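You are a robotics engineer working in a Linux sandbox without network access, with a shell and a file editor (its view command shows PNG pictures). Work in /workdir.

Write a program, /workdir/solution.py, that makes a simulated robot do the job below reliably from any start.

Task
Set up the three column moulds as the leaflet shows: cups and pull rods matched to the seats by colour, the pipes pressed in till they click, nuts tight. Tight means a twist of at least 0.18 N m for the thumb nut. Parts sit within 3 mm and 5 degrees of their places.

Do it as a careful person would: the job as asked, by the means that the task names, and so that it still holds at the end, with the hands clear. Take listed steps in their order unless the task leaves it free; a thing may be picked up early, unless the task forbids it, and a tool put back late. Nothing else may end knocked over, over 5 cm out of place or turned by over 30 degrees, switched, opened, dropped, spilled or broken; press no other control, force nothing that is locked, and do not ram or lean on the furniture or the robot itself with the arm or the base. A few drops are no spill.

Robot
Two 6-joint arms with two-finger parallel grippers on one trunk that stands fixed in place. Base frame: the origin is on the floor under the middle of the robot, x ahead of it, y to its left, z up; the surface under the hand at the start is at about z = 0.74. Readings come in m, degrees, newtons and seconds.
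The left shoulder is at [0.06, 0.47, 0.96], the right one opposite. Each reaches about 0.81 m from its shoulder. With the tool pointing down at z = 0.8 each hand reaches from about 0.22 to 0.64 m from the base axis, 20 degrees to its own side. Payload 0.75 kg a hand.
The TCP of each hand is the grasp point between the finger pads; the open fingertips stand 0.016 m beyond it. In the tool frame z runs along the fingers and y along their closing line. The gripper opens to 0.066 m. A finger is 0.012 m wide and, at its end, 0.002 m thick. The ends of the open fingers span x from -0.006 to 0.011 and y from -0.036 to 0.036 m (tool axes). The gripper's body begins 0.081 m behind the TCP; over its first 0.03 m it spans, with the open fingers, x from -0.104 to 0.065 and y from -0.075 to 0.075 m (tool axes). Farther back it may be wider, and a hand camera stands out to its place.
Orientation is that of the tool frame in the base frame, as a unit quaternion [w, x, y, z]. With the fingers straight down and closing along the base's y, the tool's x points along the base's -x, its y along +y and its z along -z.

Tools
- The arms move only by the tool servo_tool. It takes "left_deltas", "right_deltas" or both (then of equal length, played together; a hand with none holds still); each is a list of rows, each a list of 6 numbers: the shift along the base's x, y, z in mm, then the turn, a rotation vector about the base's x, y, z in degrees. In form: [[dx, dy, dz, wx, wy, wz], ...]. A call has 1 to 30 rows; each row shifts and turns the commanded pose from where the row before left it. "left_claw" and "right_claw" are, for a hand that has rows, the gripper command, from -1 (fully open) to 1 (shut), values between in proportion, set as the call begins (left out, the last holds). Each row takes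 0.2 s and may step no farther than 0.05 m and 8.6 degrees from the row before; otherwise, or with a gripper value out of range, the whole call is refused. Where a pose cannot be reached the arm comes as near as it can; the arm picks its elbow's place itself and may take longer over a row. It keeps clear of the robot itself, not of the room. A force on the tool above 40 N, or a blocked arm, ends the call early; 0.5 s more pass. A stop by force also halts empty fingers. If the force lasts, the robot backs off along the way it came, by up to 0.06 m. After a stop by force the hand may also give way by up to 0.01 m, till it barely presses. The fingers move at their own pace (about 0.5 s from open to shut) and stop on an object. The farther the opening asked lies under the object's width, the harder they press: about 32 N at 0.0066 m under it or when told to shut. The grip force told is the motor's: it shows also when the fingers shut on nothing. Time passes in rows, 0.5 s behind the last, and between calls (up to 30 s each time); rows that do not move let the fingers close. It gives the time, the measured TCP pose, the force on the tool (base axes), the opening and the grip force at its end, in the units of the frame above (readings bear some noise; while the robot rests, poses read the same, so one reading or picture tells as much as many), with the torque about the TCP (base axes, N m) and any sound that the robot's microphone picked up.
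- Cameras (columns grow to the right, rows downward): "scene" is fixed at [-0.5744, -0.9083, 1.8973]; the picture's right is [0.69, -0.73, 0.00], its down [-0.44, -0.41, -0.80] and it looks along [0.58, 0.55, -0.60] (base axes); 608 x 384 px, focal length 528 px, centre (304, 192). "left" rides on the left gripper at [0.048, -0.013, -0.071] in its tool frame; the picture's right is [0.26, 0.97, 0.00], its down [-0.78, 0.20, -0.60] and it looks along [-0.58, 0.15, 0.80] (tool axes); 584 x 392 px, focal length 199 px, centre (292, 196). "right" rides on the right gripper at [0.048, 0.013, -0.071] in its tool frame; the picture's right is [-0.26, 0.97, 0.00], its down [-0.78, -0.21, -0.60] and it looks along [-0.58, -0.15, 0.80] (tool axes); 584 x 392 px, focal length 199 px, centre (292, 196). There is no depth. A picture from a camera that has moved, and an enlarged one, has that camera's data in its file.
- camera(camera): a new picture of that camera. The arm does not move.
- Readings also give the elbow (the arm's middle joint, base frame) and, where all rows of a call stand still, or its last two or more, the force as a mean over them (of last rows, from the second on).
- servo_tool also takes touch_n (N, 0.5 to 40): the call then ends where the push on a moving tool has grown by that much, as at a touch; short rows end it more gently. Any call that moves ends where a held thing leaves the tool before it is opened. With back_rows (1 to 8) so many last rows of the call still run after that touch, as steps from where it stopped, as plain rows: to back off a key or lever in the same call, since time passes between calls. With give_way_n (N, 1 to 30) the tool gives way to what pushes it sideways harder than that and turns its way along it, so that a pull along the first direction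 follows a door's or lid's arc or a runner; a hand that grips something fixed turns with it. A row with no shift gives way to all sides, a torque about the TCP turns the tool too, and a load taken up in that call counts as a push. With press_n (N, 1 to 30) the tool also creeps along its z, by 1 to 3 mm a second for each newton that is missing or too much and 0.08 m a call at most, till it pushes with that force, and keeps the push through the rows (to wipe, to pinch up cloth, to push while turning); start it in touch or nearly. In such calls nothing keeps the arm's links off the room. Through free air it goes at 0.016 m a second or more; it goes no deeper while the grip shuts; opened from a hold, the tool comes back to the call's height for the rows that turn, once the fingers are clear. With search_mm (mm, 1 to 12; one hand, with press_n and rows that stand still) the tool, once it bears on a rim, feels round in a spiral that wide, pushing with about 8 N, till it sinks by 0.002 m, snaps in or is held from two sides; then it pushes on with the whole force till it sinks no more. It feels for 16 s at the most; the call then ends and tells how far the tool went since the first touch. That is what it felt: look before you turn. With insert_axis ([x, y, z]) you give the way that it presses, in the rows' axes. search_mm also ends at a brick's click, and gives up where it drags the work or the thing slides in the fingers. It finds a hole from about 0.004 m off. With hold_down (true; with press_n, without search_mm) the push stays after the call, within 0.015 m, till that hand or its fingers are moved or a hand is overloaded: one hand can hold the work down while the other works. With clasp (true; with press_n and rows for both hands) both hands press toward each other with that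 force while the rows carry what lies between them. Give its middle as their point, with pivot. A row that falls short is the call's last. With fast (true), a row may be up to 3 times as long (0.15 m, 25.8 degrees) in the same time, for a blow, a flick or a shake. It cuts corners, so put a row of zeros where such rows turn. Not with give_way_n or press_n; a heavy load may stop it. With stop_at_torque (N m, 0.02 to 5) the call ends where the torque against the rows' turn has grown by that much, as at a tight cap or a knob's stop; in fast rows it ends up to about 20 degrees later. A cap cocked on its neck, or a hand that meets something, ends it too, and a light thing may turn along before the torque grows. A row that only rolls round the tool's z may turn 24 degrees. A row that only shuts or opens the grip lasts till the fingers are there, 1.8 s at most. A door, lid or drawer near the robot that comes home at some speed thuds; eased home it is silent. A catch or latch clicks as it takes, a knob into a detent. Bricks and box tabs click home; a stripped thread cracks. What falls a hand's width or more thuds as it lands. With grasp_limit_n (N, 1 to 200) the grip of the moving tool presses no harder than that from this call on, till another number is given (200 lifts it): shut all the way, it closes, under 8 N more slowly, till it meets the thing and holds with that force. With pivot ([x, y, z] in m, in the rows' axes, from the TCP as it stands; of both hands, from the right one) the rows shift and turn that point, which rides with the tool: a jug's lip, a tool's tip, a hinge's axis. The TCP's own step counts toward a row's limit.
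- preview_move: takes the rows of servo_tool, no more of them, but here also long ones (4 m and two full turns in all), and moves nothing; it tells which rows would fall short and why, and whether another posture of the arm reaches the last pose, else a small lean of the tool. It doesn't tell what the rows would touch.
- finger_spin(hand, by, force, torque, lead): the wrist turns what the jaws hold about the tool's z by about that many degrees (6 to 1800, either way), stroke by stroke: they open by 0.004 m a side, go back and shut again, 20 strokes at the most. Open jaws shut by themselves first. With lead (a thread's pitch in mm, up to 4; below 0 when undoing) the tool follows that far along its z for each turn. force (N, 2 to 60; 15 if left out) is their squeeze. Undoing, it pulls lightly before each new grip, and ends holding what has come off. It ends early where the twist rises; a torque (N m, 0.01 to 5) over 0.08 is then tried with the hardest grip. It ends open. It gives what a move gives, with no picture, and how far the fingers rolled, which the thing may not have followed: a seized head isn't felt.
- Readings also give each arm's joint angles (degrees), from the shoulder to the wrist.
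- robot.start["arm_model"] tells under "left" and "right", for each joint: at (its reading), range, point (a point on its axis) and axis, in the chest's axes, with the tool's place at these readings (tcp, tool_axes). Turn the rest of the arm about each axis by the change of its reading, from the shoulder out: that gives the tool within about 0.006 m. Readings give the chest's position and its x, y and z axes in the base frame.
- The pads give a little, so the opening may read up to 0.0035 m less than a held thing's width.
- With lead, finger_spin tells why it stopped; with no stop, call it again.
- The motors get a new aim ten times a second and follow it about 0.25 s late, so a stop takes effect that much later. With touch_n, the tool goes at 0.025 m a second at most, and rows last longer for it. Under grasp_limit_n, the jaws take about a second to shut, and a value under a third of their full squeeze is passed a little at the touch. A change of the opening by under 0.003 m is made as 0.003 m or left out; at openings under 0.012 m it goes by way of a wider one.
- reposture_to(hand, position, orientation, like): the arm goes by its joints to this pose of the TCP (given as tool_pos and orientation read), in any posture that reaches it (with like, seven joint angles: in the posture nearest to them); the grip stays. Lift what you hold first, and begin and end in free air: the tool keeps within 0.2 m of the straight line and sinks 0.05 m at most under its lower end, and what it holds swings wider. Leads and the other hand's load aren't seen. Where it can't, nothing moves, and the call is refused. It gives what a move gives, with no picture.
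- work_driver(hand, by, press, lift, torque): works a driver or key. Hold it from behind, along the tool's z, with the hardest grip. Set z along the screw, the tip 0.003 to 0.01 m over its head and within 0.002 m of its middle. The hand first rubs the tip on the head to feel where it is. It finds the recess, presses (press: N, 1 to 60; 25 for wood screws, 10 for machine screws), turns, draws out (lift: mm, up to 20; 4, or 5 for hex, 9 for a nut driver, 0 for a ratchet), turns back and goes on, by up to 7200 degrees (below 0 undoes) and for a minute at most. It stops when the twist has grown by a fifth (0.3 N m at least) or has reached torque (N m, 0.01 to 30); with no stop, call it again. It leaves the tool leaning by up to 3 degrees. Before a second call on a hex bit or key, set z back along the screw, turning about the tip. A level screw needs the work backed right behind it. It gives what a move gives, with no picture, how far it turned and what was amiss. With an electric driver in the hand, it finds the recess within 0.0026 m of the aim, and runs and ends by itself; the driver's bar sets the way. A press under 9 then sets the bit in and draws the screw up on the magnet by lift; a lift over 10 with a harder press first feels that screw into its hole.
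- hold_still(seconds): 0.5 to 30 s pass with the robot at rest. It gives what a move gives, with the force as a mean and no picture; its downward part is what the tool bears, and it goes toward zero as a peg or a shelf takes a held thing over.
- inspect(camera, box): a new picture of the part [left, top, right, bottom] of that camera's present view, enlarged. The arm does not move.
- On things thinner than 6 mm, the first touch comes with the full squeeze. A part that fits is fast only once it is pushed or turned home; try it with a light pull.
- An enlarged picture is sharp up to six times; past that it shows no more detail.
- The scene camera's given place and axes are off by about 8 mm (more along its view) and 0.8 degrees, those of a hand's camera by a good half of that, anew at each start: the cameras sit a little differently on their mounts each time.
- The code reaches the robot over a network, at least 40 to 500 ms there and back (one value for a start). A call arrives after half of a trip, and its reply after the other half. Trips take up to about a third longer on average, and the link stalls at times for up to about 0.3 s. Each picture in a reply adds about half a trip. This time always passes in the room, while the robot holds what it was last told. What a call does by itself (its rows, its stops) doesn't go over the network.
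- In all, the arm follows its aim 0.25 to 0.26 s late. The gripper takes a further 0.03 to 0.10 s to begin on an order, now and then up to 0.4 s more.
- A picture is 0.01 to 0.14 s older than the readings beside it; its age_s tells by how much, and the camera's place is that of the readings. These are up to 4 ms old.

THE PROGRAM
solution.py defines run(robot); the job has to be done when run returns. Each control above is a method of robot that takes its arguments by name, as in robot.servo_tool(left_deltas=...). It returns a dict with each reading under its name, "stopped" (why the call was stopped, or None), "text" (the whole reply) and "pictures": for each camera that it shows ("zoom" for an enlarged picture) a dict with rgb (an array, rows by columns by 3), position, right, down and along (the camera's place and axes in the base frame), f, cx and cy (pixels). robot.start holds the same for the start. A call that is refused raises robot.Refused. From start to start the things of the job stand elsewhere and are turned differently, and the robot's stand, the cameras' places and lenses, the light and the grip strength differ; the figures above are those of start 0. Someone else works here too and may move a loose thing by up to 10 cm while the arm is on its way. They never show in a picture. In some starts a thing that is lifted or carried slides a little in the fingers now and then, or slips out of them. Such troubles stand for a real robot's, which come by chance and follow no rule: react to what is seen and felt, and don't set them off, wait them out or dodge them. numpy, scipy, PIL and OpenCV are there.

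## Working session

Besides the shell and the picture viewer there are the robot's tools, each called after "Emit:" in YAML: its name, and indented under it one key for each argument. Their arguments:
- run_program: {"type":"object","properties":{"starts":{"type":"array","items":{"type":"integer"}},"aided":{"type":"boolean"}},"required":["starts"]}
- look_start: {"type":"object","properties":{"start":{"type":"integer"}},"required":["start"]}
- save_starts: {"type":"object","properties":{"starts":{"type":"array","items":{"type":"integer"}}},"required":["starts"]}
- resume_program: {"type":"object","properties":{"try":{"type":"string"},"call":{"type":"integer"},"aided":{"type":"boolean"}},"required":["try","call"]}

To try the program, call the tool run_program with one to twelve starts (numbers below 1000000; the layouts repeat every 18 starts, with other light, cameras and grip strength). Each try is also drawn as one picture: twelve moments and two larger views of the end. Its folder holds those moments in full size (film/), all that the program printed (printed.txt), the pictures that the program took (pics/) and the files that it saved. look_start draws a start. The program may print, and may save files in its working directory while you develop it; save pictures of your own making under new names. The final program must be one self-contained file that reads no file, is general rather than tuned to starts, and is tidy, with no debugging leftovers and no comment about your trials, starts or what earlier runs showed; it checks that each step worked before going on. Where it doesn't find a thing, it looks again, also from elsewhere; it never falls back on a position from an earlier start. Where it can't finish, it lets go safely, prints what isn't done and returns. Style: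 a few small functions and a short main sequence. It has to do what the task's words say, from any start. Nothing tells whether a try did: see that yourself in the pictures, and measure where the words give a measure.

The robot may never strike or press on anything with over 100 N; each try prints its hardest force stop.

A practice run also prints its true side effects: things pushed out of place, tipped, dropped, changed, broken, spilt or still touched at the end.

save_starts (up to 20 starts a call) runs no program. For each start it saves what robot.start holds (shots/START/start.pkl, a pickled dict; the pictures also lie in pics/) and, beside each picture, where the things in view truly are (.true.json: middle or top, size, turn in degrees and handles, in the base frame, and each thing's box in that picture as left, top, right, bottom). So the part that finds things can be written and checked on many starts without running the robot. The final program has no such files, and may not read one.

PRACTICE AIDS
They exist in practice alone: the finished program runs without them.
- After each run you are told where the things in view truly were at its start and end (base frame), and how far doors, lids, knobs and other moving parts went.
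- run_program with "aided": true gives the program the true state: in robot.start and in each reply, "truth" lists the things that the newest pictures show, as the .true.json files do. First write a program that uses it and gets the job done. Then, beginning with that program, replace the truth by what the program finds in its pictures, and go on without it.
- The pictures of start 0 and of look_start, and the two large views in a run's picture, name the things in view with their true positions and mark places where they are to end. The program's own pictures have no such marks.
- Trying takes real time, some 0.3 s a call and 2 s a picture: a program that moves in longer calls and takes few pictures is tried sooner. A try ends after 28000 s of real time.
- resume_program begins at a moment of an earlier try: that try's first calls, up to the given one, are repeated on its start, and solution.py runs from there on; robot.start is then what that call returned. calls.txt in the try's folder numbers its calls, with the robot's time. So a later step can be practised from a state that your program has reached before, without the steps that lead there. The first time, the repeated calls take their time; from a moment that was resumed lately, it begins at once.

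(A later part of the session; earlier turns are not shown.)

```bash
cd /workdir; cat src/d_arm.py src/e_plan.py
```

```text
# ---------------------------------------------------------------- arms

UPPER_ARM, FOREARM, HAND, FULL_OPENING = 0.30594, 0.3, 0.1997, 0.066
SHOULDERS = dict(left=np.array([.06, .47, .96]), right=np.array([.06, -.47, .96]))
JOINTS = ((Z, 0), (Y, 0), (Y, UPPER_ARM), (Z, FOREARM), (Y, 0), (Z, 0))
SAG = np.array([0, -.8, -.45, 0, -.25, 0]) * DEG
PLAY = np.array([.2, .6, .1, 0, 0, 0]) * DEG
STILL = [0.0] * 6
STIFFNESS = np.array([80, 240, 250, 25, 50, 15])


def links(q):
    return [shift(z=length) @ turn(axis, angle) for (axis, length), angle in zip(JOINTS, q)]


def forward(side, q):
    return np.linalg.multi_dot([pose(SHOULDERS[side]), *links(q), shift(z=HAND)])


def inverse(side, T):
    x, y, z = T[:3, 3] - HAND * T[:3, Z] - SHOULDERS[side]
    elbow = np.arccos(np.clip((x * x + y * y + z * z - UPPER_ARM ** 2 - FOREARM ** 2) / (2 * UPPER_ARM * FOREARM), -1, 1))
    swing = np.arctan2(y, x)
    lift = np.arctan2(np.hypot(x, y), z) - np.arctan2(FOREARM * np.sin(elbow), UPPER_ARM + FOREARM * np.cos(elbow))
    W = (turn(Z, swing) @ turn(Y, lift + elbow)).T @ T
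    return np.array([swing, lift, elbow, np.arctan2(W[Y, Z], W[X, Z]), np.arccos(np.clip(W[Z, Z], -1, 1)),
                     np.arctan2(W[Z, Y], -W[Z, X])])


def read_pose(reply, side):
    return pose(reply[side + "_tool_pos"], Rotation.from_quat(np.roll(reply[side + "_orientation"], -1)).as_matrix())


def camera_pose(picture):
    axes = np.c_[picture["right"], picture["down"], picture["along"]]
    return pose(picture["position"], Rotation.from_matrix(axes).as_matrix())


class Linkage:
    """The chain of frames from the shoulder to the tool, its camera and its fingers."""

    def __init__(self, start, side):
        self.side, self.opening = side, None
        self.chain = [Frame(None, pose(SHOULDERS[side]), spread(6, .7))]
        for (axis, _), deg in zip(JOINTS, (1, 1, 1, 2, 2, 2)):
            self.chain.append(Frame(self.chain[-1], np.eye(4), spread(.3, np.where(np.arange(3) == axis, deg, .05))))
        self.tool = Frame(self.chain[-1], shift(z=HAND), spread(.5, .12))
        mount = inv(read_pose(start, side)) @ camera_pose(start["pictures"][side])
        self.camera = Frame(self.tool, mount, spread((3, 3, 6), .6))
        self.fingers = Frame(self.tool, np.eye(4), spread(.4, .4))
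        self.fingers.known, self.fingers.kind = True, "fingers"
        self.q = inverse(side, read_pose(start, side))
        self.sense(read_pose(start, side), start[side + "_opening"])

    def sense(self, T, opening):
        """Takes in a read pose. The tool's small unmodelled error fades with the way gone."""
        q = inverse(self.side, T)
        keep = np.exp(-norm(q - self.q) / (25 * DEG))
        self.tool.loosen(spread(.5, .12) * (1 - keep ** 2), keep)
        self.tool.fix, self.q = from_twist(to_twist(self.tool.fix) * keep), q
        for frame, link in zip(self.chain[1:], links(q)):
            frame.nominal = link
        if self.opening is None or abs(opening - self.opening) > .15 * MM:
            self.opening, self.fingers.solids = opening, hand_shape(opening)

    def true_pose(self, q):
        nominal = [self.chain[0].nominal, *links(q), self.tool.nominal]
        return np.linalg.multi_dot([T @ frame.fix for T, frame in zip(nominal, self.chain + [self.tool])])

    def joints(self, T, rounds=3):
        """The joint readings at which the tool truly is at T."""
        aim = T
        for _ in range(rounds):
            q = inverse(self.side, aim)
            aim = T @ inv(self.true_pose(q)) @ forward(self.side, q)
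        return inverse(self.side, aim)


class Arm(Linkage):
    """Moves by joint angles, with each joint's command led by the friction it has to overcome."""

    def __init__(self, robot, side):
        super().__init__(robot.start, side)
        self.robot, self.held, self.reply, self.heard = robot, None, robot.start, ""
        self.command = self.q + SAG
        self.lens = {key: robot.start["pictures"][side][key] for key in ("f", "cx", "cy")}

    def rows_to(self, command):
        start, self.command = self.command, command
        for n in range(1, 200):
            poses = [forward(self.side, q) for q in np.linspace(start, command, n + 1)]
            rows = np.array([np.r_[(B - A)[:3, 3] / MM, to_twist(B @ inv(A))[3:] / DEG] for A, B in zip(poses, poses[1:])])
            if norm(rows[:, :3], axis=1).max() < 40 and norm(rows[:, 3:], axis=1).max() < 8:
                break
        return rows.tolist()

    def send(self, rows, opening=None):
        claw = {} if opening is None else {self.side + "_claw": float(1 - 2 * opening / FULL_OPENING)}
        for i in range(0, len(rows), 30):
            self.reply = self.robot.servo_tool(**{self.side + "_deltas": rows[i:i + 30]}, **claw)
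            self.sense(read_pose(self.reply, self.side), self.reply[self.side + "_opening"])
            self.heard += str(self.reply.get("heard") or "")
            if self.reply["stopped"]:
                self.command = self.q + SAG
                raise Trouble(f"the {self.side} arm was stopped: {self.reply['stopped']}")

    def follow(self, path, opening=None, wait=0, gently=True, touching=False):
        """Goes through joint readings. In free air the command's offset is learnt from the end pose."""
        rows, q, slack = [STILL] * wait, self.q, np.clip(self.command - self.q - SAG, -PLAY, PLAY)
        for goal in path:
            q, slack = goal, np.clip(slack + 5 * (goal - q), -PLAY, PLAY)
            rows += self.rows_to(q + SAG + slack)
        while gently and norm(rows[-1][:3]) + 3 * norm(rows[-1][3:]) > .12:
            rows += np.outer((.45, .55), rows.pop()).tolist()
        self.send(rows, opening)
        if not touching and not self.pressing():
            self.command += (.6 if gently else 1) * (self.q + SAG + slack - self.command)

    def line(self, start, end, step):
        """Joint readings along a straight line between two true poses of the tool."""
        twist = to_twist(inv(start) @ end)
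        n = int(max(norm(twist[:3]) / step, norm(twist[3:]) / (6 * DEG))) + 1
        return [self.joints(start @ from_twist(twist * (k + 1) / n)) for k in range(n)]

    def slide(self, T, step=8 * MM, **options):
        self.follow(self.line(self.tool.pose(), T, step), **options)

    def rise(self, z, step=8 * MM, **options):
        self.slide(shift(z=z) @ self.tool.pose(), step, **options)

    def rates(self, point):
        """How a point of the tool moves with each joint."""
        places = np.array([apply(self.true_pose(self.q + step), point) for step in np.eye(7, 6) * 1e-6])
        return (places[:6] - places[6]).T * 1e6

    def settle(self, T, point, across, below, above):
        """Corrects the pose until this point of the tool is where it belongs. The wrist does the fine work."""
        for tries in range(7):
            miss = apply(self.tool.pose(), point) - apply(T, point)
            twisted = norm(to_twist(inv(T) @ self.tool.pose())[3:])
            rough = norm(miss[:2]) > 3 * MM or miss[Z] > above or twisted > 1.5 * DEG
            if self.pressing() and miss[Z] > -below:
                break
            if miss[Z] < -below or rough and tries < 4:
                self.follow([self.joints(T)])
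            elif norm(miss[:2]) > across:
                nudge = np.linalg.solve(self.rates(point)[:2, 3:5], .85 * miss[:2])
                self.follow([self.q - np.r_[0, 0, 0, np.clip(nudge, -2 * DEG, 2 * DEG), 0]])
            else:
                break

    def push(self, q, point, force):
        """Sends the joints so far past q that this point of the tool presses straight down."""
        goal = q + SAG - force * self.rates(point)[Z] / STIFFNESS
        rows = [row for command in np.linspace(self.command, goal, 4)[1:] for row in self.rows_to(command)]
        self.send(rows + [STILL] * 2)

    def pressing(self):
        """Whether the tool bears on something, by more than the joints' friction can feign."""
        return self.reply[self.side + "_force"][Z] > 10

    def twist(self):
        """The torque about the tool's own axis."""
        return self.reply[self.side + "_torque"] @ self.tool.pose()[:3, Z]

    def grip(self, opening):
        self.send([STILL] * 3, opening)

    def holding(self):
        return self.held and self.opening > self.held.width / 2

    def photograph(self, points=None):
        """A picture from the hand's camera, enlarged to just show these points."""
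        size = 2 * np.array([self.lens["cx"], self.lens["cy"]])
        zoom = 1
        if points is not None:
            x, y, z = apply(inv(self.camera.pose()), points).T
            pixels = np.clip(size / 2 + self.lens["f"] * np.c_[x, y] / np.maximum(z, MM)[:, None], 0, size)
            zoom = np.clip((size / (1.25 * np.ptp(pixels, axis=0) + 12)).min(), 1, 6)
        if zoom < 1.2:
            picture = self.robot.camera(camera=self.side)["pictures"][self.side]
        else:
            half = size / 2 / zoom
            centre = np.clip((pixels.min(0) + pixels.max(0)) / 2, half, size - half)
            area = np.r_[centre - half, centre + half].round().astype(int).tolist()
            picture = self.robot.inspect(camera=self.side, box=area)["pictures"]["zoom"]
        self.sense(camera_pose(picture) @ inv(self.camera.nominal), self.opening)
        return picture


# ---------------------------------------------------------------- parts and planning

# For each kind: the width between the fingers, and the heights at which their pads take it from above and from below.
GRIPS = dict(cup=(51.2, 18, 9), pipe=(44, 108, 108), brace=(58, 9, 9), nut=(26.6, 15, 9), rod=(15, 168, 168),
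             collar=(56, 27, 23))
# The tilts, in degrees, at which a part can come to rest.
TILTS = dict(cup=(0, 90, 180), pipe=(0, 90), nut=(0, 54, 90, 180), rod=(0, 93.6), collar=(0, 59, 90, 180))
PAD = np.array([3, 0, 9]) * MM
LOWEST = np.array([-100, -80, 18, -150, 22, -170]) * DEG
HIGHEST = np.array([120, 78, 150, 150, 121, 170]) * DEG


class Part(Frame):
    """A part, with its origin at its foot. `give` is how its pose may change for each mm that it is pushed."""

    def __init__(self, kind, colour):
        super().__init__(None, np.eye(4), spread(0, 0))
        self.kind, self.colour, self.solids = kind, colour, shape(kind, colour)
        self.name = f"{colour} {kind}" if colour in SEAT_X else kind
        self.known = self.upset = self.clicked = False
        self.home = self.goal = self.place = None
        self.misses = []
        self.width, *self.grip_heights = np.array(GRIPS.get(kind, (0, 0, 0))) * MM
        self.cloud = np.concatenate([points for solid in self.solids
                                     for points, _ in solid.edges(np.array([1., 0, 0]), 15 * MM)])
        self.height, self.give = self.cloud[:, Z].max(), spread(0, 0)
        self.tried = np.zeros(2 * len(self.grips()))

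    def middle(self):
        return apply(self.pose(), np.array([0, 0, self.height / 2]))

    def points(self):
        return apply(self.pose(), self.cloud)

    def flip(self):
        return shift(z=self.height) @ turn(X, np.pi)

    def rests(self):
        """The ways in which it may rest on a level surface, each with the headings that make a difference."""
        if self.kind in ("base", "brace"):
            return [(np.eye(4), np.arange(0, 360 if self.kind == "base" else 180, 5) * DEG)]
        yaws = np.arange(0, 180 if self.kind == "pipe" else 360, 9 if self.height > .1 else 20) * DEG
        poses = {deg: turn(X, deg * DEG) @ shift(z=-self.height / 2) for deg in TILTS[self.kind]}
        return [(shift(z=-apply(T, self.cloud)[:, Z].min()) @ T, yaws if deg % 180 else [0]) for deg, T in poses.items()]

    def lay(self, T):
        """Assumes that it rests somewhere near T. Gives the covariance of a close search."""
        lift, slant = dict(base=(.3, .1), nut=(3, 10)).get(self.kind, (4, 5) if self.upset else (2.5, 1))
        level, swing = shift(z=self.height / 2) @ pose(axes=T[:3, :3].T), 15 if self.height < .1 else 4
        self.put(None, T, about(level, spread((50, 50, lift), (slant, slant, 20))))
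        self.give = about(level, spread((1, 1, lift / 20), (slant / 10, slant / 10, .3 if self.kind == "base" else .7)))
        return about(level, spread((5, 5, 99), (99, 99, 4 if self.kind == "brace" else swing)))

    def hang(self, parent, T, give, mm):
        """Assumes that it is at T on this parent, to within so many mm."""
        self.put(parent, T, give * mm ** 2)
        self.give, self.known = give, True

    def lose(self):
        self.put(None, self.pose(), spread(0, 0))
        self.known, self.upset = False, True

    def miss(self):
        """Gives it up where it was thought to be, and trusts a new find there less."""
        self.misses.append(self.middle())
        self.lose()

    def stir(self, mm):
        """Allows for its having been pushed by about this much, along with what it stands on."""
        self.loosen(self.give * mm ** 2)
        if isinstance(self.parent, Part):
            self.parent.stir(mm)

    def gape(self):
        return min(FULL_OPENING, self.width + 18 * MM)

    def spins(self):
        """The turns about its axis that leave it the same."""
        return np.arange(0, 360, dict(brace=180, nut=45).get(self.kind, 15)) * DEG

    def grips(self):
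        """Poses of the tool on the part, with the lean of each."""
        most = dict(brace=72, pipe=96, rod=96).get(self.kind, 168)
        offsets = np.arange(-72, 73, 18) * MM if self.kind == "brace" else [0]
        return [(lean * DEG, shift(x, 0, self.grip_heights[abs(lean) > 90]) @ turn(Y, np.pi - lean * DEG) @ pose(-PAD))
                for lean in range(-most, most + 1, 12) for x in offsets]


class Place:
    """Where a part goes: a pose on the part at another place, or on the table.

    In mm over that pose: `entry` is the rim that the foot has to pass, `over` anything higher that is in
    the way, and `slack` how high the part may stay. `play` is how far it may lie to the side.
    """

    def __init__(self, on, nominal, parts=(), entry=0, over=0, slack=0, play=2):
        self.on, self.nominal, self.parts, self.part = on, nominal, parts, None
        self.entry, self.over, self.slack, self.play = np.array([entry, max(entry, over), slack, play]) * MM
        self.spin, self.aside = 0, np.zeros(2)

    def pose(self):
        return self.on.part.pose() @ self.nominal if self.on else self.nominal

    def aim(self, arm, z, T=np.eye(4)):
        """The tool's pose that holds its part this high over the place."""
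        return shift(*self.aside, z) @ self.pose() @ T @ turn(Z, self.spin) @ inv(arm.held.pose()) @ arm.tool.pose()

    def height(self, part):
        return (part.pose() - self.pose())[Z, 3]

    def distance(self, part):
        """How far the part's middle lies beside the place's axis."""
        return norm(apply(inv(self.pose()), part.middle())[:2])

    def holds(self, part, aside):
        return (tilt(inv(self.pose()) @ part.pose()) < 5 * DEG and self.distance(part) < aside
                and -5 * MM < self.height(part) < self.slack + 3 * MM)


def hand_balls(opening):
    """The hand as balls (x, y, z, radius) in the tool frame."""
    d = np.linspace(0, 96, 13)
    xs = (-1.4 - .33 * d, 3.5 - .05 * d, np.minimum(8.3 + .21 * d + 14 * (d > 35), 32))
    ys = (opening / MM / 2 + .09 * d, opening / MM / 2 + 2.2 + .41 * d)
    fingers = [np.c_[x, side * y, 16 - d, 0 * d] for x in xs for y in ys for side in (-1, 1)]
    blocks = ((box((-20, 0, 20), np.linspace(-63, 63, 8), (-93, -118)), 13),
              (box(np.linspace(-92, 53, 9), (-15, 15), (-93, -122)), 13),
              (box([48], (-15, 0, 15), [-76]), 12), (box([0], [0], (-150, -175, -200)), 45))
    return np.concatenate(fingers + [np.c_[centres, np.full(len(centres), r)] for centres, r in blocks]) * MM


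def strain(q):
    """How awkward a posture is: stretched, near the wrist's singularity or twisted."""
    if (q < LOWEST).any() or (q > HIGHEST).any():
        return np.inf
    _, _, elbow, twist, bend, roll = q / DEG
    return (max(0, 45 - elbow) / 10) ** 2 + (max(0, 40 - bend) / 15) ** 2 + (twist / 60) ** 2 + (roll / 300) ** 2


class Room:
    """What the hands have to keep clear of."""

    def __init__(self, parts, without=None):
        self.solids = [(solid, inv(part.pose()), apply(part.pose(), solid.centre)) for part in parts
                       if part.known and part is not without or part.kind == "base" for solid in part.solids
                       if part.kind != "base" or solid.material < RINGS]
        self.back = max(parts[0].middle()[X], .45) + .15
        self.floor = np.clip(without.points()[:, Z].min(), TABLE, TRAY) if without else TRAY

    def clearance(self, arm, T, q, balls):
        elbow = apply(pose(SHOULDERS[arm.side]) @ turn(Z, q[0]) @ turn(Y, q[1]), np.array([0, 0, UPPER_ARM]))
        points = np.r_[apply(T, balls[:, :3]), np.linspace(T[:3, 3] - HAND * T[:3, Z], elbow, 8)]
        radii = np.r_[balls[:, 3], np.full(8, .04)]
        behind = self.back + .25 * (points[:, Z] - TABLE) - points[:, X] + np.maximum(0, abs(points[:, Y]) - .25)
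        above = (points[:, Z] - radii).min() - self.floor
        gap = min(.04, min(above, 3 * above) + 8 * MM, (behind - radii).min())
        low, high = (points - radii[:, None]).min(0), (points + radii[:, None]).max(0)
        for solid, back, centre in self.solids:
            if norm(centre - np.clip(centre, low, high)) - solid.radius < gap:
                gap = min(gap, (solid.distance(apply(back, points)) - radii).min())
        return gap

    def best_spin(self, arm, place, spins, grip, opening, rise):
        """The cost and the spin of the best way to hold this grip at a place and up to `rise` above."""
        options = []
        for spin in spins:
            T = place @ turn(Z, spin) @ grip
            if T[Z, Z] < -.2 and abs(T[Z, Y]) < .3 and abs(np.clip(q := inverse(arm.side, T), LOWEST, HIGHEST) - q).max() < .25:
                poses = [shift(z=z) @ T for z in (0, rise / 2, rise)]
                qs = [arm.joints(T, 1) for T in poses]
                options.append((max(map(strain, qs)) + 30 * T[Z, Y] ** 2 + T[Z, Z] + 1, spin, poses, qs))
        best, balls = (np.inf, None), hand_balls(opening) if options else None
        for cost, spin, poses, qs in sorted(options, key=lambda option: option[0]):
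            if cost < best[0]:
                gap = min(self.clearance(arm, T, q, balls) for T, q in zip(poses, qs))
                best = min(best, (cost + (max(0, 12 - gap / MM) / 4) ** 2 if gap > -2 * MM else np.inf, spin),
                           key=lambda option: option[0])
        return best

    def path(self, arm, goal, balls):
        """Joint readings that lead to the goal: straight, or up, across and down, or by a point drawn at random."""
        def gap(q):
            return self.clearance(arm, arm.true_pose(q), q, balls)

        def moved(q, way):
            T = pose(way) @ forward(arm.side, q)
            wrist = T[:3, 3] - HAND * T[:3, Z] - SHOULDERS[arm.side]
            T[:2, 3] -= wrist[:2] * max(0, 1 - np.sqrt(max(.01, .596 ** 2 - wrist[Z] ** 2)) / norm(wrist[:2]))
            return np.clip(inverse(arm.side, T), LOWEST, HIGHEST)

        def ways():
            heights = np.array([forward(arm.side, q)[Z, 3] for q in (arm.q, goal)])
            yield [goal]
            for rises in heights.max() + np.arange(0, .25, .03)[:, None] - heights:
                yield [moved(q, (0, 0, z)) for q, z in zip((arm.q, goal), rises)] + [goal]
            for _ in range(60):
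                first, last = (moved(q, RNG.uniform((-.02, -.02, 0), (.01, .02, .12))) for q in (arm.q, goal))
                yield [first, moved(first + RNG.uniform() * (last - first), RNG.uniform((-.2, -.05, -.03), (0, .05, .15))), last, goal]

        best, enough = (-np.inf, None), min(.025, gap(arm.q) - 3 * MM, gap(goal) - 3 * MM)
        for count, path in enumerate(ways()):
            least = np.inf
            for a, b in zip([arm.q] + path, path):
                for q in np.linspace(a, b, int(abs(b - a).max() / (3 * DEG)) + 2)[1:]:
                    least = min(least, gap(q)) if least > best[0] else least
            best = max(best, (least, path), key=lambda option: option[0])
            if best[0] >= min(enough, .025 if count < 9 else .015):
                break
        return best[1]
```

```bash
cd /workdir; cat src/f_job.py
```

```text
# ---------------------------------------------------------------- looking

def note(*words): pass  # dev
UNITS = np.r_[[MM] * 3, [DEG] * 3]  # dev


def guesses(view, part, anyhow):
    """For each way and level on which a part may rest: how far to trust it, the resting pose and likely poses."""
    base, brace = view.things[:2]
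    levels = [TABLE if part is base else TRAY]
    if part.upset and part not in (base, brace):
        levels += [TABLE + BOARD_TOP * MM] + [brace.points()[:, Z].max()] * bool(brace.place)
    mask = view.showing([BACKGROUND, WOOD] if part.upset else [BACKGROUND])
    for level in levels:
        for rest, yaws in part.rests()[:None if anyhow else 1]:
            rest, likely = shift(z=level) @ rest, []
            for score, T in scan(view, mask, part, rest, yaws):
                supported = level == levels[0] or base.solids[0].distance(apply(inv(base.pose()), [[*T[:2, 3], TABLE]])) < .01
                distinct = all(abs(T - other)[:3, 3].max() > .015 or abs(T - other).max() > .5 for other in likely)
                if score > .12 and supported and distinct and len(likely) < (16 if part.kind in ("base", "nut") else 6):
                    likely.append(T)
            yield (1 if tilt(rest) < .1 and part is not brace else .88) * (1 if level == levels[0] else .9), rest, likely


def spot(view, part, anyhow):
    """The places at which a view may show a lost part, the best first: the merit, the middle, the guess and its fit."""
    taken = [thing.middle() for thing in view.things[2:] if isinstance(thing, Part) and thing.known]
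    finds, best = [], 0
    for trust, rest, likely in guesses(view, part, anyhow):
        for T in likely:
            for _ in range(3 if best < SURE * trust or T is likely[0] else 0):
                fit = Fit([view], part, part.lay(T))
                merit = fit.quality and trust * fit.merit() * fit.coverage()
                if merit < .25:
                    break
                middle, way = apply(fit.pose(), [0, 0, part.height / 2]), fit.pose() @ inv(rest)
                if all(norm(middle - other) > .022 for other in taken):
                    finds.append((merit * .85 ** sum(norm(middle - miss) < .015 for miss in part.misses), middle, T, fit))
                    best = max(best, finds[-1][0])
                T = shift(*apply(way, [0, 0, rest[Z, 3]])[:2]) @ turn(Z, heading(way)) @ rest
        if best > SURE and not part.upset:
            break
    finds.sort(key=lambda find: -find[0])
    return [find for i, find in enumerate(finds) if all(norm(find[1] - better[1]) > .03 for better in finds[:i])]


def stations(jitter):
    """Places to look at the table from: the side, the tool's pose and the corners of what it shows."""
    for x, z, lean, near, far, ys in ((.3, 1.14, 14, .25, .65, (-.07, -.31, .1, .27)),
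                                      (.3, 1.03, 2, .21, .46, (-.04, -.22, -.4, .06, .22, .38)),
                                      (.43, 1.02, 16, .38, .65, (-.1, -.25, -.42, .1, .25, .4))):
        for y in ys + RNG.uniform(-jitter, jitter, len(ys)):
            corners = box((near, far), (y - .17, y + .17), [TRAY]) + [(far - .055, y, .9)]
            yield "left" if y > 0 else "right", shift(x, y, z) @ turn(Y, np.pi - lean * DEG), np.array(corners)


class Bench:
    """The two arms and the parts, and the ways to see and to handle them."""

    def __init__(self, robot):
        self.arms = [Arm(robot, side) for side in SHOULDERS]
        self.base, self.brace = Part("base", "wood"), Part("brace", "wood")
        self.cups, self.rods = ({colour: Part(kind, colour) for colour in SEAT_X} for kind in ("cup", "rod"))
        self.pipes, self.collars, self.nuts = ([Part(kind, colour) for _ in range(n)] for kind, colour, n in
                                               (("pipe", "white", 3), ("collar", "black", 3), ("nut", "black", 2)))
        self.parts = [self.base, self.brace, *self.cups.values(), *self.collars, *self.pipes, *self.rods.values(), *self.nuts]
        self.sites, self.away = [], set(self.arms)
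        for arm in self.arms:
            self.look([arm])

    def other(self, arm):
        return self.arms[arm is self.arms[0]]

    def view(self, arm, points):
        return View(arm.photograph(points), arm.camera, self.parts + [arm.fingers for arm in self.arms])

    def look(self, arms, first=(), points=None, others=0):
        """Takes a picture from each of these hands, and once more if the base is not where it should be.
        Fits the base, these parts and so many others near them."""
        for leeways in (LEEWAYS[:1], LEEWAYS):
            views = [self.view(arm, points) for arm in arms]
            for arm, view in zip(arms, views):
                if not arm.held:
                    track([view], arm.fingers)
            fits = {self.base: track(views, self.base, leeways)} if self.base.known else {}
            if all(fit.count < 25 or fit.quality > FOUND for fit in fits.values()):
                break
        fits |= {part: track(views, part, LEEWAYS) for part in first if part.known}
        centre = first[0].middle() if first else arms[0].tool.pose()[:3, 3]
        near = sorted((part for part in self.parts if part.known), key=lambda part: norm(part.middle() - centre))
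        return views, fits | {part: track(views, part) for part in near[:others] if part not in fits}

    def watch(self, arm, part, rim):
        """Looks closely from both hands at a part and at what stands round the point `rim`. Gives the part's fit."""
        placed = [thing for thing in self.parts if thing.place and thing is not part]
        guides = sorted(placed, key=lambda thing: norm(thing.points() - rim, axis=1).min())[:3]
        for guide in guides:
            guide.loosen(guide.give)
        self.base.stir(.3)
        points = np.r_[part.points(), rim + box((-.04, .04), (-.04, .04), (-.03, 0))]
        fits = self.look([arm, self.other(arm)], [*guides, part], points)[1]
        fit = fits.pop(part)
        if sum(each.count for each in fits.values()) > 100 and max(each.quality for each in fits.values()) < SEEN:
            self.base.lose()
        return fit

    def find(self, arm, view, part, anyhow):
        """Looks all over a view for a lost part. Doubtful finds are decided in enlarged pictures."""
        last, finds = part.pose(), spot(view, part, anyhow)
        if finds and finds[0][0] < SURE:
            doubtful, finds = [find for find in finds[:3] if find[0] > SEEN + .03], []
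            for _, middle, T, _ in doubtful:
                if all(find[0] < SURE for find in finds):
                    finds += spot(self.view(arm, apply(T, part.cloud)), part, anyhow)
                    note("closer", part.name, _d[0] if (_d := [f for f in doubtful if f[1] is middle][0]) else 0, middle / MM, *[(round(f[0], 2), f[1] / MM, round(tilt(f[2]) / DEG)) for f in finds[-2:]])
        merit, _, T, fit = max(finds + [(FOUND, None, last, None)], key=lambda find: find[0])
        part.lay(T)
        if fit:
            fit.accept()
            part.known = True
            note("found", part.name, merit, part.middle() / MM, tilt(part.pose()) / DEG)

    def search(self, effort=0):
        """Looks from one station after another until every part is known, first where it or its like was seen."""
        tour, fresh = list(stations(.03 * (effort > 1))), not self.base.known and not self.base.upset
        for count in range(len(tour)):
            lost = [part for part in self.parts if not part.known]
            if not lost:
                return
            hints = [part.middle() for part in lost[:1] + self.parts if part.kind == lost[0].kind and part.middle()[Z] > TABLE]
            if hints and (count >= 4 or not fresh):
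                tour.sort(key=lambda station: norm(station[2].mean(0) - hints[0]))
            side, T, corners = tour.pop(0)
            arm = self.arms[side == "right"]
            self.travel(arm, T, FULL_OPENING)
            (view,), missed = self.look([arm], points=corners, others=len(self.parts))[0], set()
            for part in lost:
                if not missed & {part.name, "base"}:
                    self.find(arm, view, part, count >= 4 or not fresh)
                    missed |= set() if part.known else {part.name}

    # ------------------------------------------------------------ moving

    def park(self, arm):
        """Puts a hand where it is out of the way and sees the base from the side."""
        side = np.sign(SHOULDERS[arm.side][Y])
        x, y = np.clip(self.base.middle()[:2], (.47, -.12), (.56, .12))
        T = shift(x - .21, y + .27 * side, 1.04) @ turn(Z, -50 * DEG * side) @ turn(Y, np.pi - 46 * DEG)
        arm.follow(self.way(arm, T), FULL_OPENING, gently=False)
        self.away.discard(arm)
        if self.base.known:
            self.look([arm], others=5)

    def way(self, arm, T):
        balls = hand_balls(FULL_OPENING)
        if arm.held:
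            cloud = apply(inv(arm.tool.pose()), arm.held.points())
            balls = np.r_[balls, np.c_[cloud, np.zeros(len(cloud))]]
        return Room(self.parts + [self.other(arm).fingers], arm.held).path(arm, arm.joints(T), balls)

    def travel(self, arm, T, opening=None):
        """Moves a hand through free air, after parking the other one."""
        if self.other(arm) in self.away:
            self.park(self.other(arm))
        self.away.add(arm)
        arm.follow(self.way(arm, T), opening, gently=False)

    # ------------------------------------------------------------ taking

    def approach(self, arm, part, aim):
        """Brings the open fingers round a part, to the tool pose `aim()`."""
        def above(z):
            return shift(z=part.points()[:, Z].max() - apply(aim(), PAD)[Z] + z) @ aim()

        self.travel(arm, above(.037), part.gape())
        for again in (True, False):
            part.loosen(part.give)
            fits = self.look([arm], [part], others=7)[1]
            gone = [thing for thing, fit in fits.items() if not thing.place and
                    (fit.merit() < .3 if thing is part else fit.count > 60 and fit.quality < .15)]
            for thing in gone:
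                thing.miss()
            if gone:
                raise Trouble(f"the {gone[0].name} is not where it was")
            if again:
                arm.slide(above(.017))
        arm.settle(above(.017), PAD, 1.5 * MM, 6 * MM, 6 * MM)
        arm.slide(shift(z=2 * MM) @ aim())
        arm.settle(aim(), PAD, 1.2 * MM, 1.5 * MM, 2 * MM)
        if (arm.tool.pose() - aim())[Z, 3] > 6 * MM:
            raise Trouble(f"the hand does not get down to the {part.name}")

    def pick(self, arm, part, grip):
        self.approach(arm, part, lambda: part.pose() @ grip)
        if part.goal.distance(part) > .04:
            part.home = part.pose()
            if tilt(part.home) < 4 * DEG and part.home[Z, 3] < TRAY + 5 * MM and part.kind in ("cup", "pipe", "collar"):
                self.sites.append(part.home[:3, 3])
        arm.grip(0)
        if abs(arm.opening - part.width + MM) > 4 * MM:
            part.lose()
            raise Trouble(f"the fingers did not get the {part.name}")
        arm.held, arm.heard = part, ""
        part.hang(arm.tool, inv(grip), about(grip @ pose(PAD), spread((1, .2, 1), (.8, 2, .8))), 1.5)
        self.lift(arm)
        note("in hand", part.name, arm.opening / MM, arm.reply[arm.side + "_gripper_force"])

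    @staticmethod
    def lift(arm):
        """Lifts the held part off the table, or out of the place that it was going to."""
        part = arm.held
        out = part.goal.over + .01 - part.goal.height(part) if part.goal.distance(part) < .04 else 0
        arm.rise(max(.035, out), gently=False)

    def stops(self, part, lying):
        """Free poses on the table in which to set a part down, upright or lying."""
        room, cloud = Room(self.parts, part), np.r_[part.cloud, part.cloud * (.4, .4, 1)]
        rest = next(T for T, _ in part.rests() if abs(tilt(T) - lying * np.pi / 2) < 5 * DEG)
        sites = [np.r_[apply(part.home if part.parent else part.pose(), [0, 0, part.height / 2])[:2], TRAY]] * lying
        poses = []
        for site in sites + sorted(self.sites, key=lambda site: abs(site[Y])):
            for T in [pose(site) @ turn(Z, yaw * DEG) @ rest for yaw in range(0, 360 if lying else 1, 30)]:
                free = all(solid.distance(apply(back @ T, cloud)).min() > 6 * MM for solid, back, _ in room.solids)
                if free and all(abs(T - other).max() > .04 for other in poses):
                    poses.append(T)
        return poses[:30 if lying else 4]

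    def route(self, part, place, fussy):
        """The cheapest way of a part to its place: the cost, the arm, the end and the grip to take it by,
        and the pose in which to set it down on the way, if it has to be taken anew.
        A hand that leans backward is avoided, since the part then hides its own foot from the camera."""
        room, ends = Room(self.parts, part), [np.eye(4)] + [part.flip()] * int(part.kind == "pipe" and tilt(part.pose()) > 1)
        grips = [(arm, lean, grip) for arm in self.arms for lean, grip in part.grips()]

        def costs(T, opening=part.gape(), rise=.04):
            return part.tried + [room.best_spin(arm, T, part.spins(), grip, opening, rise)[0] for arm, _, grip in grips]

        first, stops, tables = np.array([costs(part.pose() @ end) for end in ends]), [None], []
        last = costs(place.pose(), part.width + 6 * MM, place.over + .02) + [
            fussy * (lean / (30 * DEG)) ** 2 + 6 * (lean < 0) + 20 * abs(apply(grip, PAD)[X]) for _, lean, grip in grips]
        onward = [last]
        for lying, bearable in ((False, 7), (True, 22)) if part is not self.brace else ():
            if (first[:, None] + onward).min() > bearable:
                stops += self.stops(part, lying)
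                tables += [costs(T) for T in stops[len(tables) + 1:]]
                for _ in range(2):
                    onward = [last] + [table + 5 + (table + onward).min() for table in tables]
        totals = first[:, None] + onward
        end, stop, index = np.unravel_index(totals.argmin(), totals.shape)
        return totals.min(), part, index, ends[end], stops[stop]

    def fetch(self, place, fussy):
        """Takes the handiest part for a place in a grip in which it can be put in. Gives the arm."""
        for _ in range(5):
            parts = [part for part in place.parts if part.known and not part.place]
            routes = [self.route(part, place, fussy) for part in [part for part in parts if part.goal is place] or parts]
            if not routes:
                raise Trouble(f"no {place.parts[0].name} is in sight")
            cost, part, index, end, stop = min(routes, key=lambda route: route[0])
            if cost == np.inf:
                part.miss()
                raise Trouble(f"no arm can bring the {part.name} to its place")
            arm, (_, grip) = self.arms[index // len(part.grips())], part.grips()[index % len(part.grips())]
            note("fetch", part.name, cost, (arm.side, round(_ / DEG)), "" if stop is None else "relay %s %.0f" % (stop[:3, 3] / MM, tilt(stop) / DEG))
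            if end[Z, 3]:
                part.hang(None, part.pose() @ end, part.give, 2)
            part.goal, spin = place, Room(self.parts, part).best_spin(arm, part.pose(), part.spins(), grip, part.gape(), .04)[1]
            part.tried[index] += 1
            self.pick(arm, part, turn(Z, spin) @ grip)
            if stop is None:
                return arm
            self.set_down(arm, [stop])
        raise Trouble(f"the {part.name} does not come to lie well")

    # ------------------------------------------------------------ putting

    def bring(self, arm, places):
        """Carries the held part over the first of these places at which it can be put well. Gives that place."""
        part, options = arm.held, []
        room, grip = Room(self.parts, part), inv(part.pose()) @ arm.tool.pose()
        for place in places:
            cost, place.spin = room.best_spin(arm, place.pose(), part.spins(), grip, part.width + 6 * MM, place.over + .015)
            options.append((max(cost, 8), place))
        cost, place = min(options, key=lambda option: option[0])
        if cost == np.inf:
            raise Trouble(f"the {part.name} cannot be put down in this grip")
        place.aside = np.zeros(2)
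        self.travel(arm, place.aim(arm, place.over + .025))
        part.stir(1)
        return place

    def sight(self, arm, place, z):
        """Measures where the held part is against the rim at this height over its place."""
        for enough in (FOUND, SEEN):
            if not arm.holding():
                raise Trouble(f"the {arm.held.name} has left the fingers")
            fit = self.watch(arm, arm.held, place.pose()[:3, 3] + [0, 0, z])
            if not self.base.known:
                raise Trouble("the base is not where it was")
            if fit.quality > enough:
                return
            arm.held.stir(3)
        raise Trouble(f"the {arm.held.name} cannot be made out in the fingers")

    def hover(self, arm, place, z, T=np.eye(4)):
        """Holds the part a little over the height z, and measures it there."""
        if place.height(arm.held) < z - 6 * MM:
            arm.rise(z - place.height(arm.held), 4 * MM, touching=True)
        arm.slide(place.aim(arm, z + 2 * MM, T))
        arm.held.stir(.4)
        self.sight(arm, place, z)

    @staticmethod
    def line_up(arm, place, z, T=np.eye(4)):
        """Brings the held part's foot over its place, to half a millimetre."""
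        arm.settle(place.aim(arm, z, T), apply(inv(arm.tool.pose()), arm.held.pose()[:3, 3]), .5 * MM, 2 * MM, 4 * MM)
        note("lined up", arm.held.name, to_twist(inv(shift(z=z) @ place.pose() @ T) @ arm.held.pose()) / UNITS, place.aside / MM)

    @staticmethod
    def lower(arm, place, z):
        """Moves the held part's foot straight to this height over its place. Tells how high it stays."""
        way = place.pose()[:3, 3] + [*place.aside, z] - arm.held.pose()[:3, 3]
        arm.slide(pose(way) @ arm.tool.pose(), 4 * MM, touching=True)
        note("lowered", arm.held.name, z * 1000, (arm.held.pose() - place.pose())[:3, 3] / MM)
        return place.height(arm.held)

    def enter(self, arm, place):
        """Gets the held part past the rim and down to its place, as told by the arm's giving way and by sight.
        If it keeps meeting the rim, it is tried nearer and farther, since depth is what a camera judges worst."""
        bottom = place.slack - 4 * MM
        depths = [z for z in (place.entry - 8 * MM, place.entry - 16 * MM) if z > bottom + 2 * MM]
        depths += [place.slack + 5 * MM] * int(place.entry > place.slack + .03) + [bottom]
        sight = (place.pose() - self.other(arm).camera.pose())[:2, 3]
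        for offset in (0, 0, 0, 1.2, -1.2, 0, 2.4, -2.4):
            place.aside = offset * MM * sight / norm(sight)
            self.hover(arm, place, place.entry + 4.5 * MM)
            self.line_up(arm, place, place.entry + 4.5 * MM)
            if all(self.lower(arm, place, z) < min(place.entry - 2 * MM, max(z, place.slack) + 8 * MM) for z in depths):
                arm.held.stir(1)
                self.sight(arm, place, place.entry)
                note("down", arm.held.name, to_twist(inv(place.pose()) @ arm.held.pose()) / UNITS)
                if place.holds(arm.held, 10 * MM) or "snap" in arm.heard:
                    return
        raise Trouble(f"the {arm.held.name} does not go in")

    def release(self, arm, place):
        """Lets go, lifts the hand clear and checks the part."""
        part, arm.held, T = arm.held, None, arm.tool.pose()
        part.clicked = "snap" in arm.heard
        part.lose()
        arm.grip(part.gape())
        arm.settle(T, PAD, 2.5 * MM, 6 * MM, 6 * MM)
        arm.rise(part.points()[:, Z].max() - apply(arm.tool.pose(), PAD)[Z] + .03)
        self.confirm(arm, part, place)
        if not (part.place if place.on else part.known):
            raise Trouble(f"the {part.name} does not stand at its place")

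    def confirm(self, arm, part, place):
        """Looks whether a part that has left the hand is at this place, askew on it, or gone."""
        last, parent, yaw = part.pose(), place.on and place.on.part, heading(inv(place.pose()) @ part.pose())
        part.hang(parent, place.nominal @ shift(z=place.slack) @ turn(Z, yaw), spread(1, 1), 1.5)
        quality = self.watch(arm, part, place.pose()[:3, 3] + [0, 0, place.entry]).quality
        note("released", part.name, quality, to_twist(inv(place.pose()) @ part.pose()) / UNITS)
        if parent and quality > SEEN and place.holds(part, 4 * MM):
            x, y, z = apply(inv(place.pose()), part.middle())
            yaw = heading(inv(place.pose()) @ part.pose())
            T = shift(*np.clip((x, y), -place.play, place.play), np.clip(z - part.height / 2, 0, place.slack * 1.2))
            T = T @ turn(Z, round(yaw / np.pi) * np.pi if part is self.brace else yaw)
            part.hang(parent, place.nominal @ T, spread((place.play / MM / 10,) * 2 + (.05,), .03), 4)
            part.place, place.part = place, part
        elif quality > FOUND and place.height(part) > -5 * MM:
            part.hang(None, part.pose(), spread(1, .7), 1)
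        else:
            part.hang(None, last, part.give, 0)
            part.lose()
        part.upset = not part.known

    def set_down(self, arm, poses):
        place = self.bring(arm, [Place(None, T) for T in poses])
        self.watch(arm, arm.held, place.pose()[:3, 3])
        arm.slide(place.aim(arm, 6 * MM))
        self.lower(arm, place, -3 * MM)
        self.release(arm, place)

    def empty(self, arm):
        """Frees a hand. What it holds stays at its place if it is there, else it is put back."""
        part = arm.held
        if not arm.holding():
            if part:
                part.lose()
            arm.held = None
            arm.grip(min(FULL_OPENING, arm.opening + 18 * MM))
            if arm.tool.pose()[Z, 3] < TABLE + .22:
                arm.rise(.05)
        elif part.goal.holds(part, 4 * MM):
            self.release(arm, part.goal)
        else:
            self.lift(arm)
            homes = [part.home] * int(tilt(part.home) < 4 * DEG or part is self.brace)
            self.set_down(arm, homes + ([] if part is self.brace else self.stops(part, False) + self.stops(part, True)))

    def recover(self, effort):
        """Frees the hands and looks for what is lost, first at its place if it was lost close to it."""
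        for arm in list(self.away):
            self.empty(arm)
        for part in self.parts:
            if self.base.known and not part.known and part.goal and not part.goal.part and part.goal.distance(part) < .04:
                self.confirm(self.arms[0], part, part.goal)
        self.search(effort)
```

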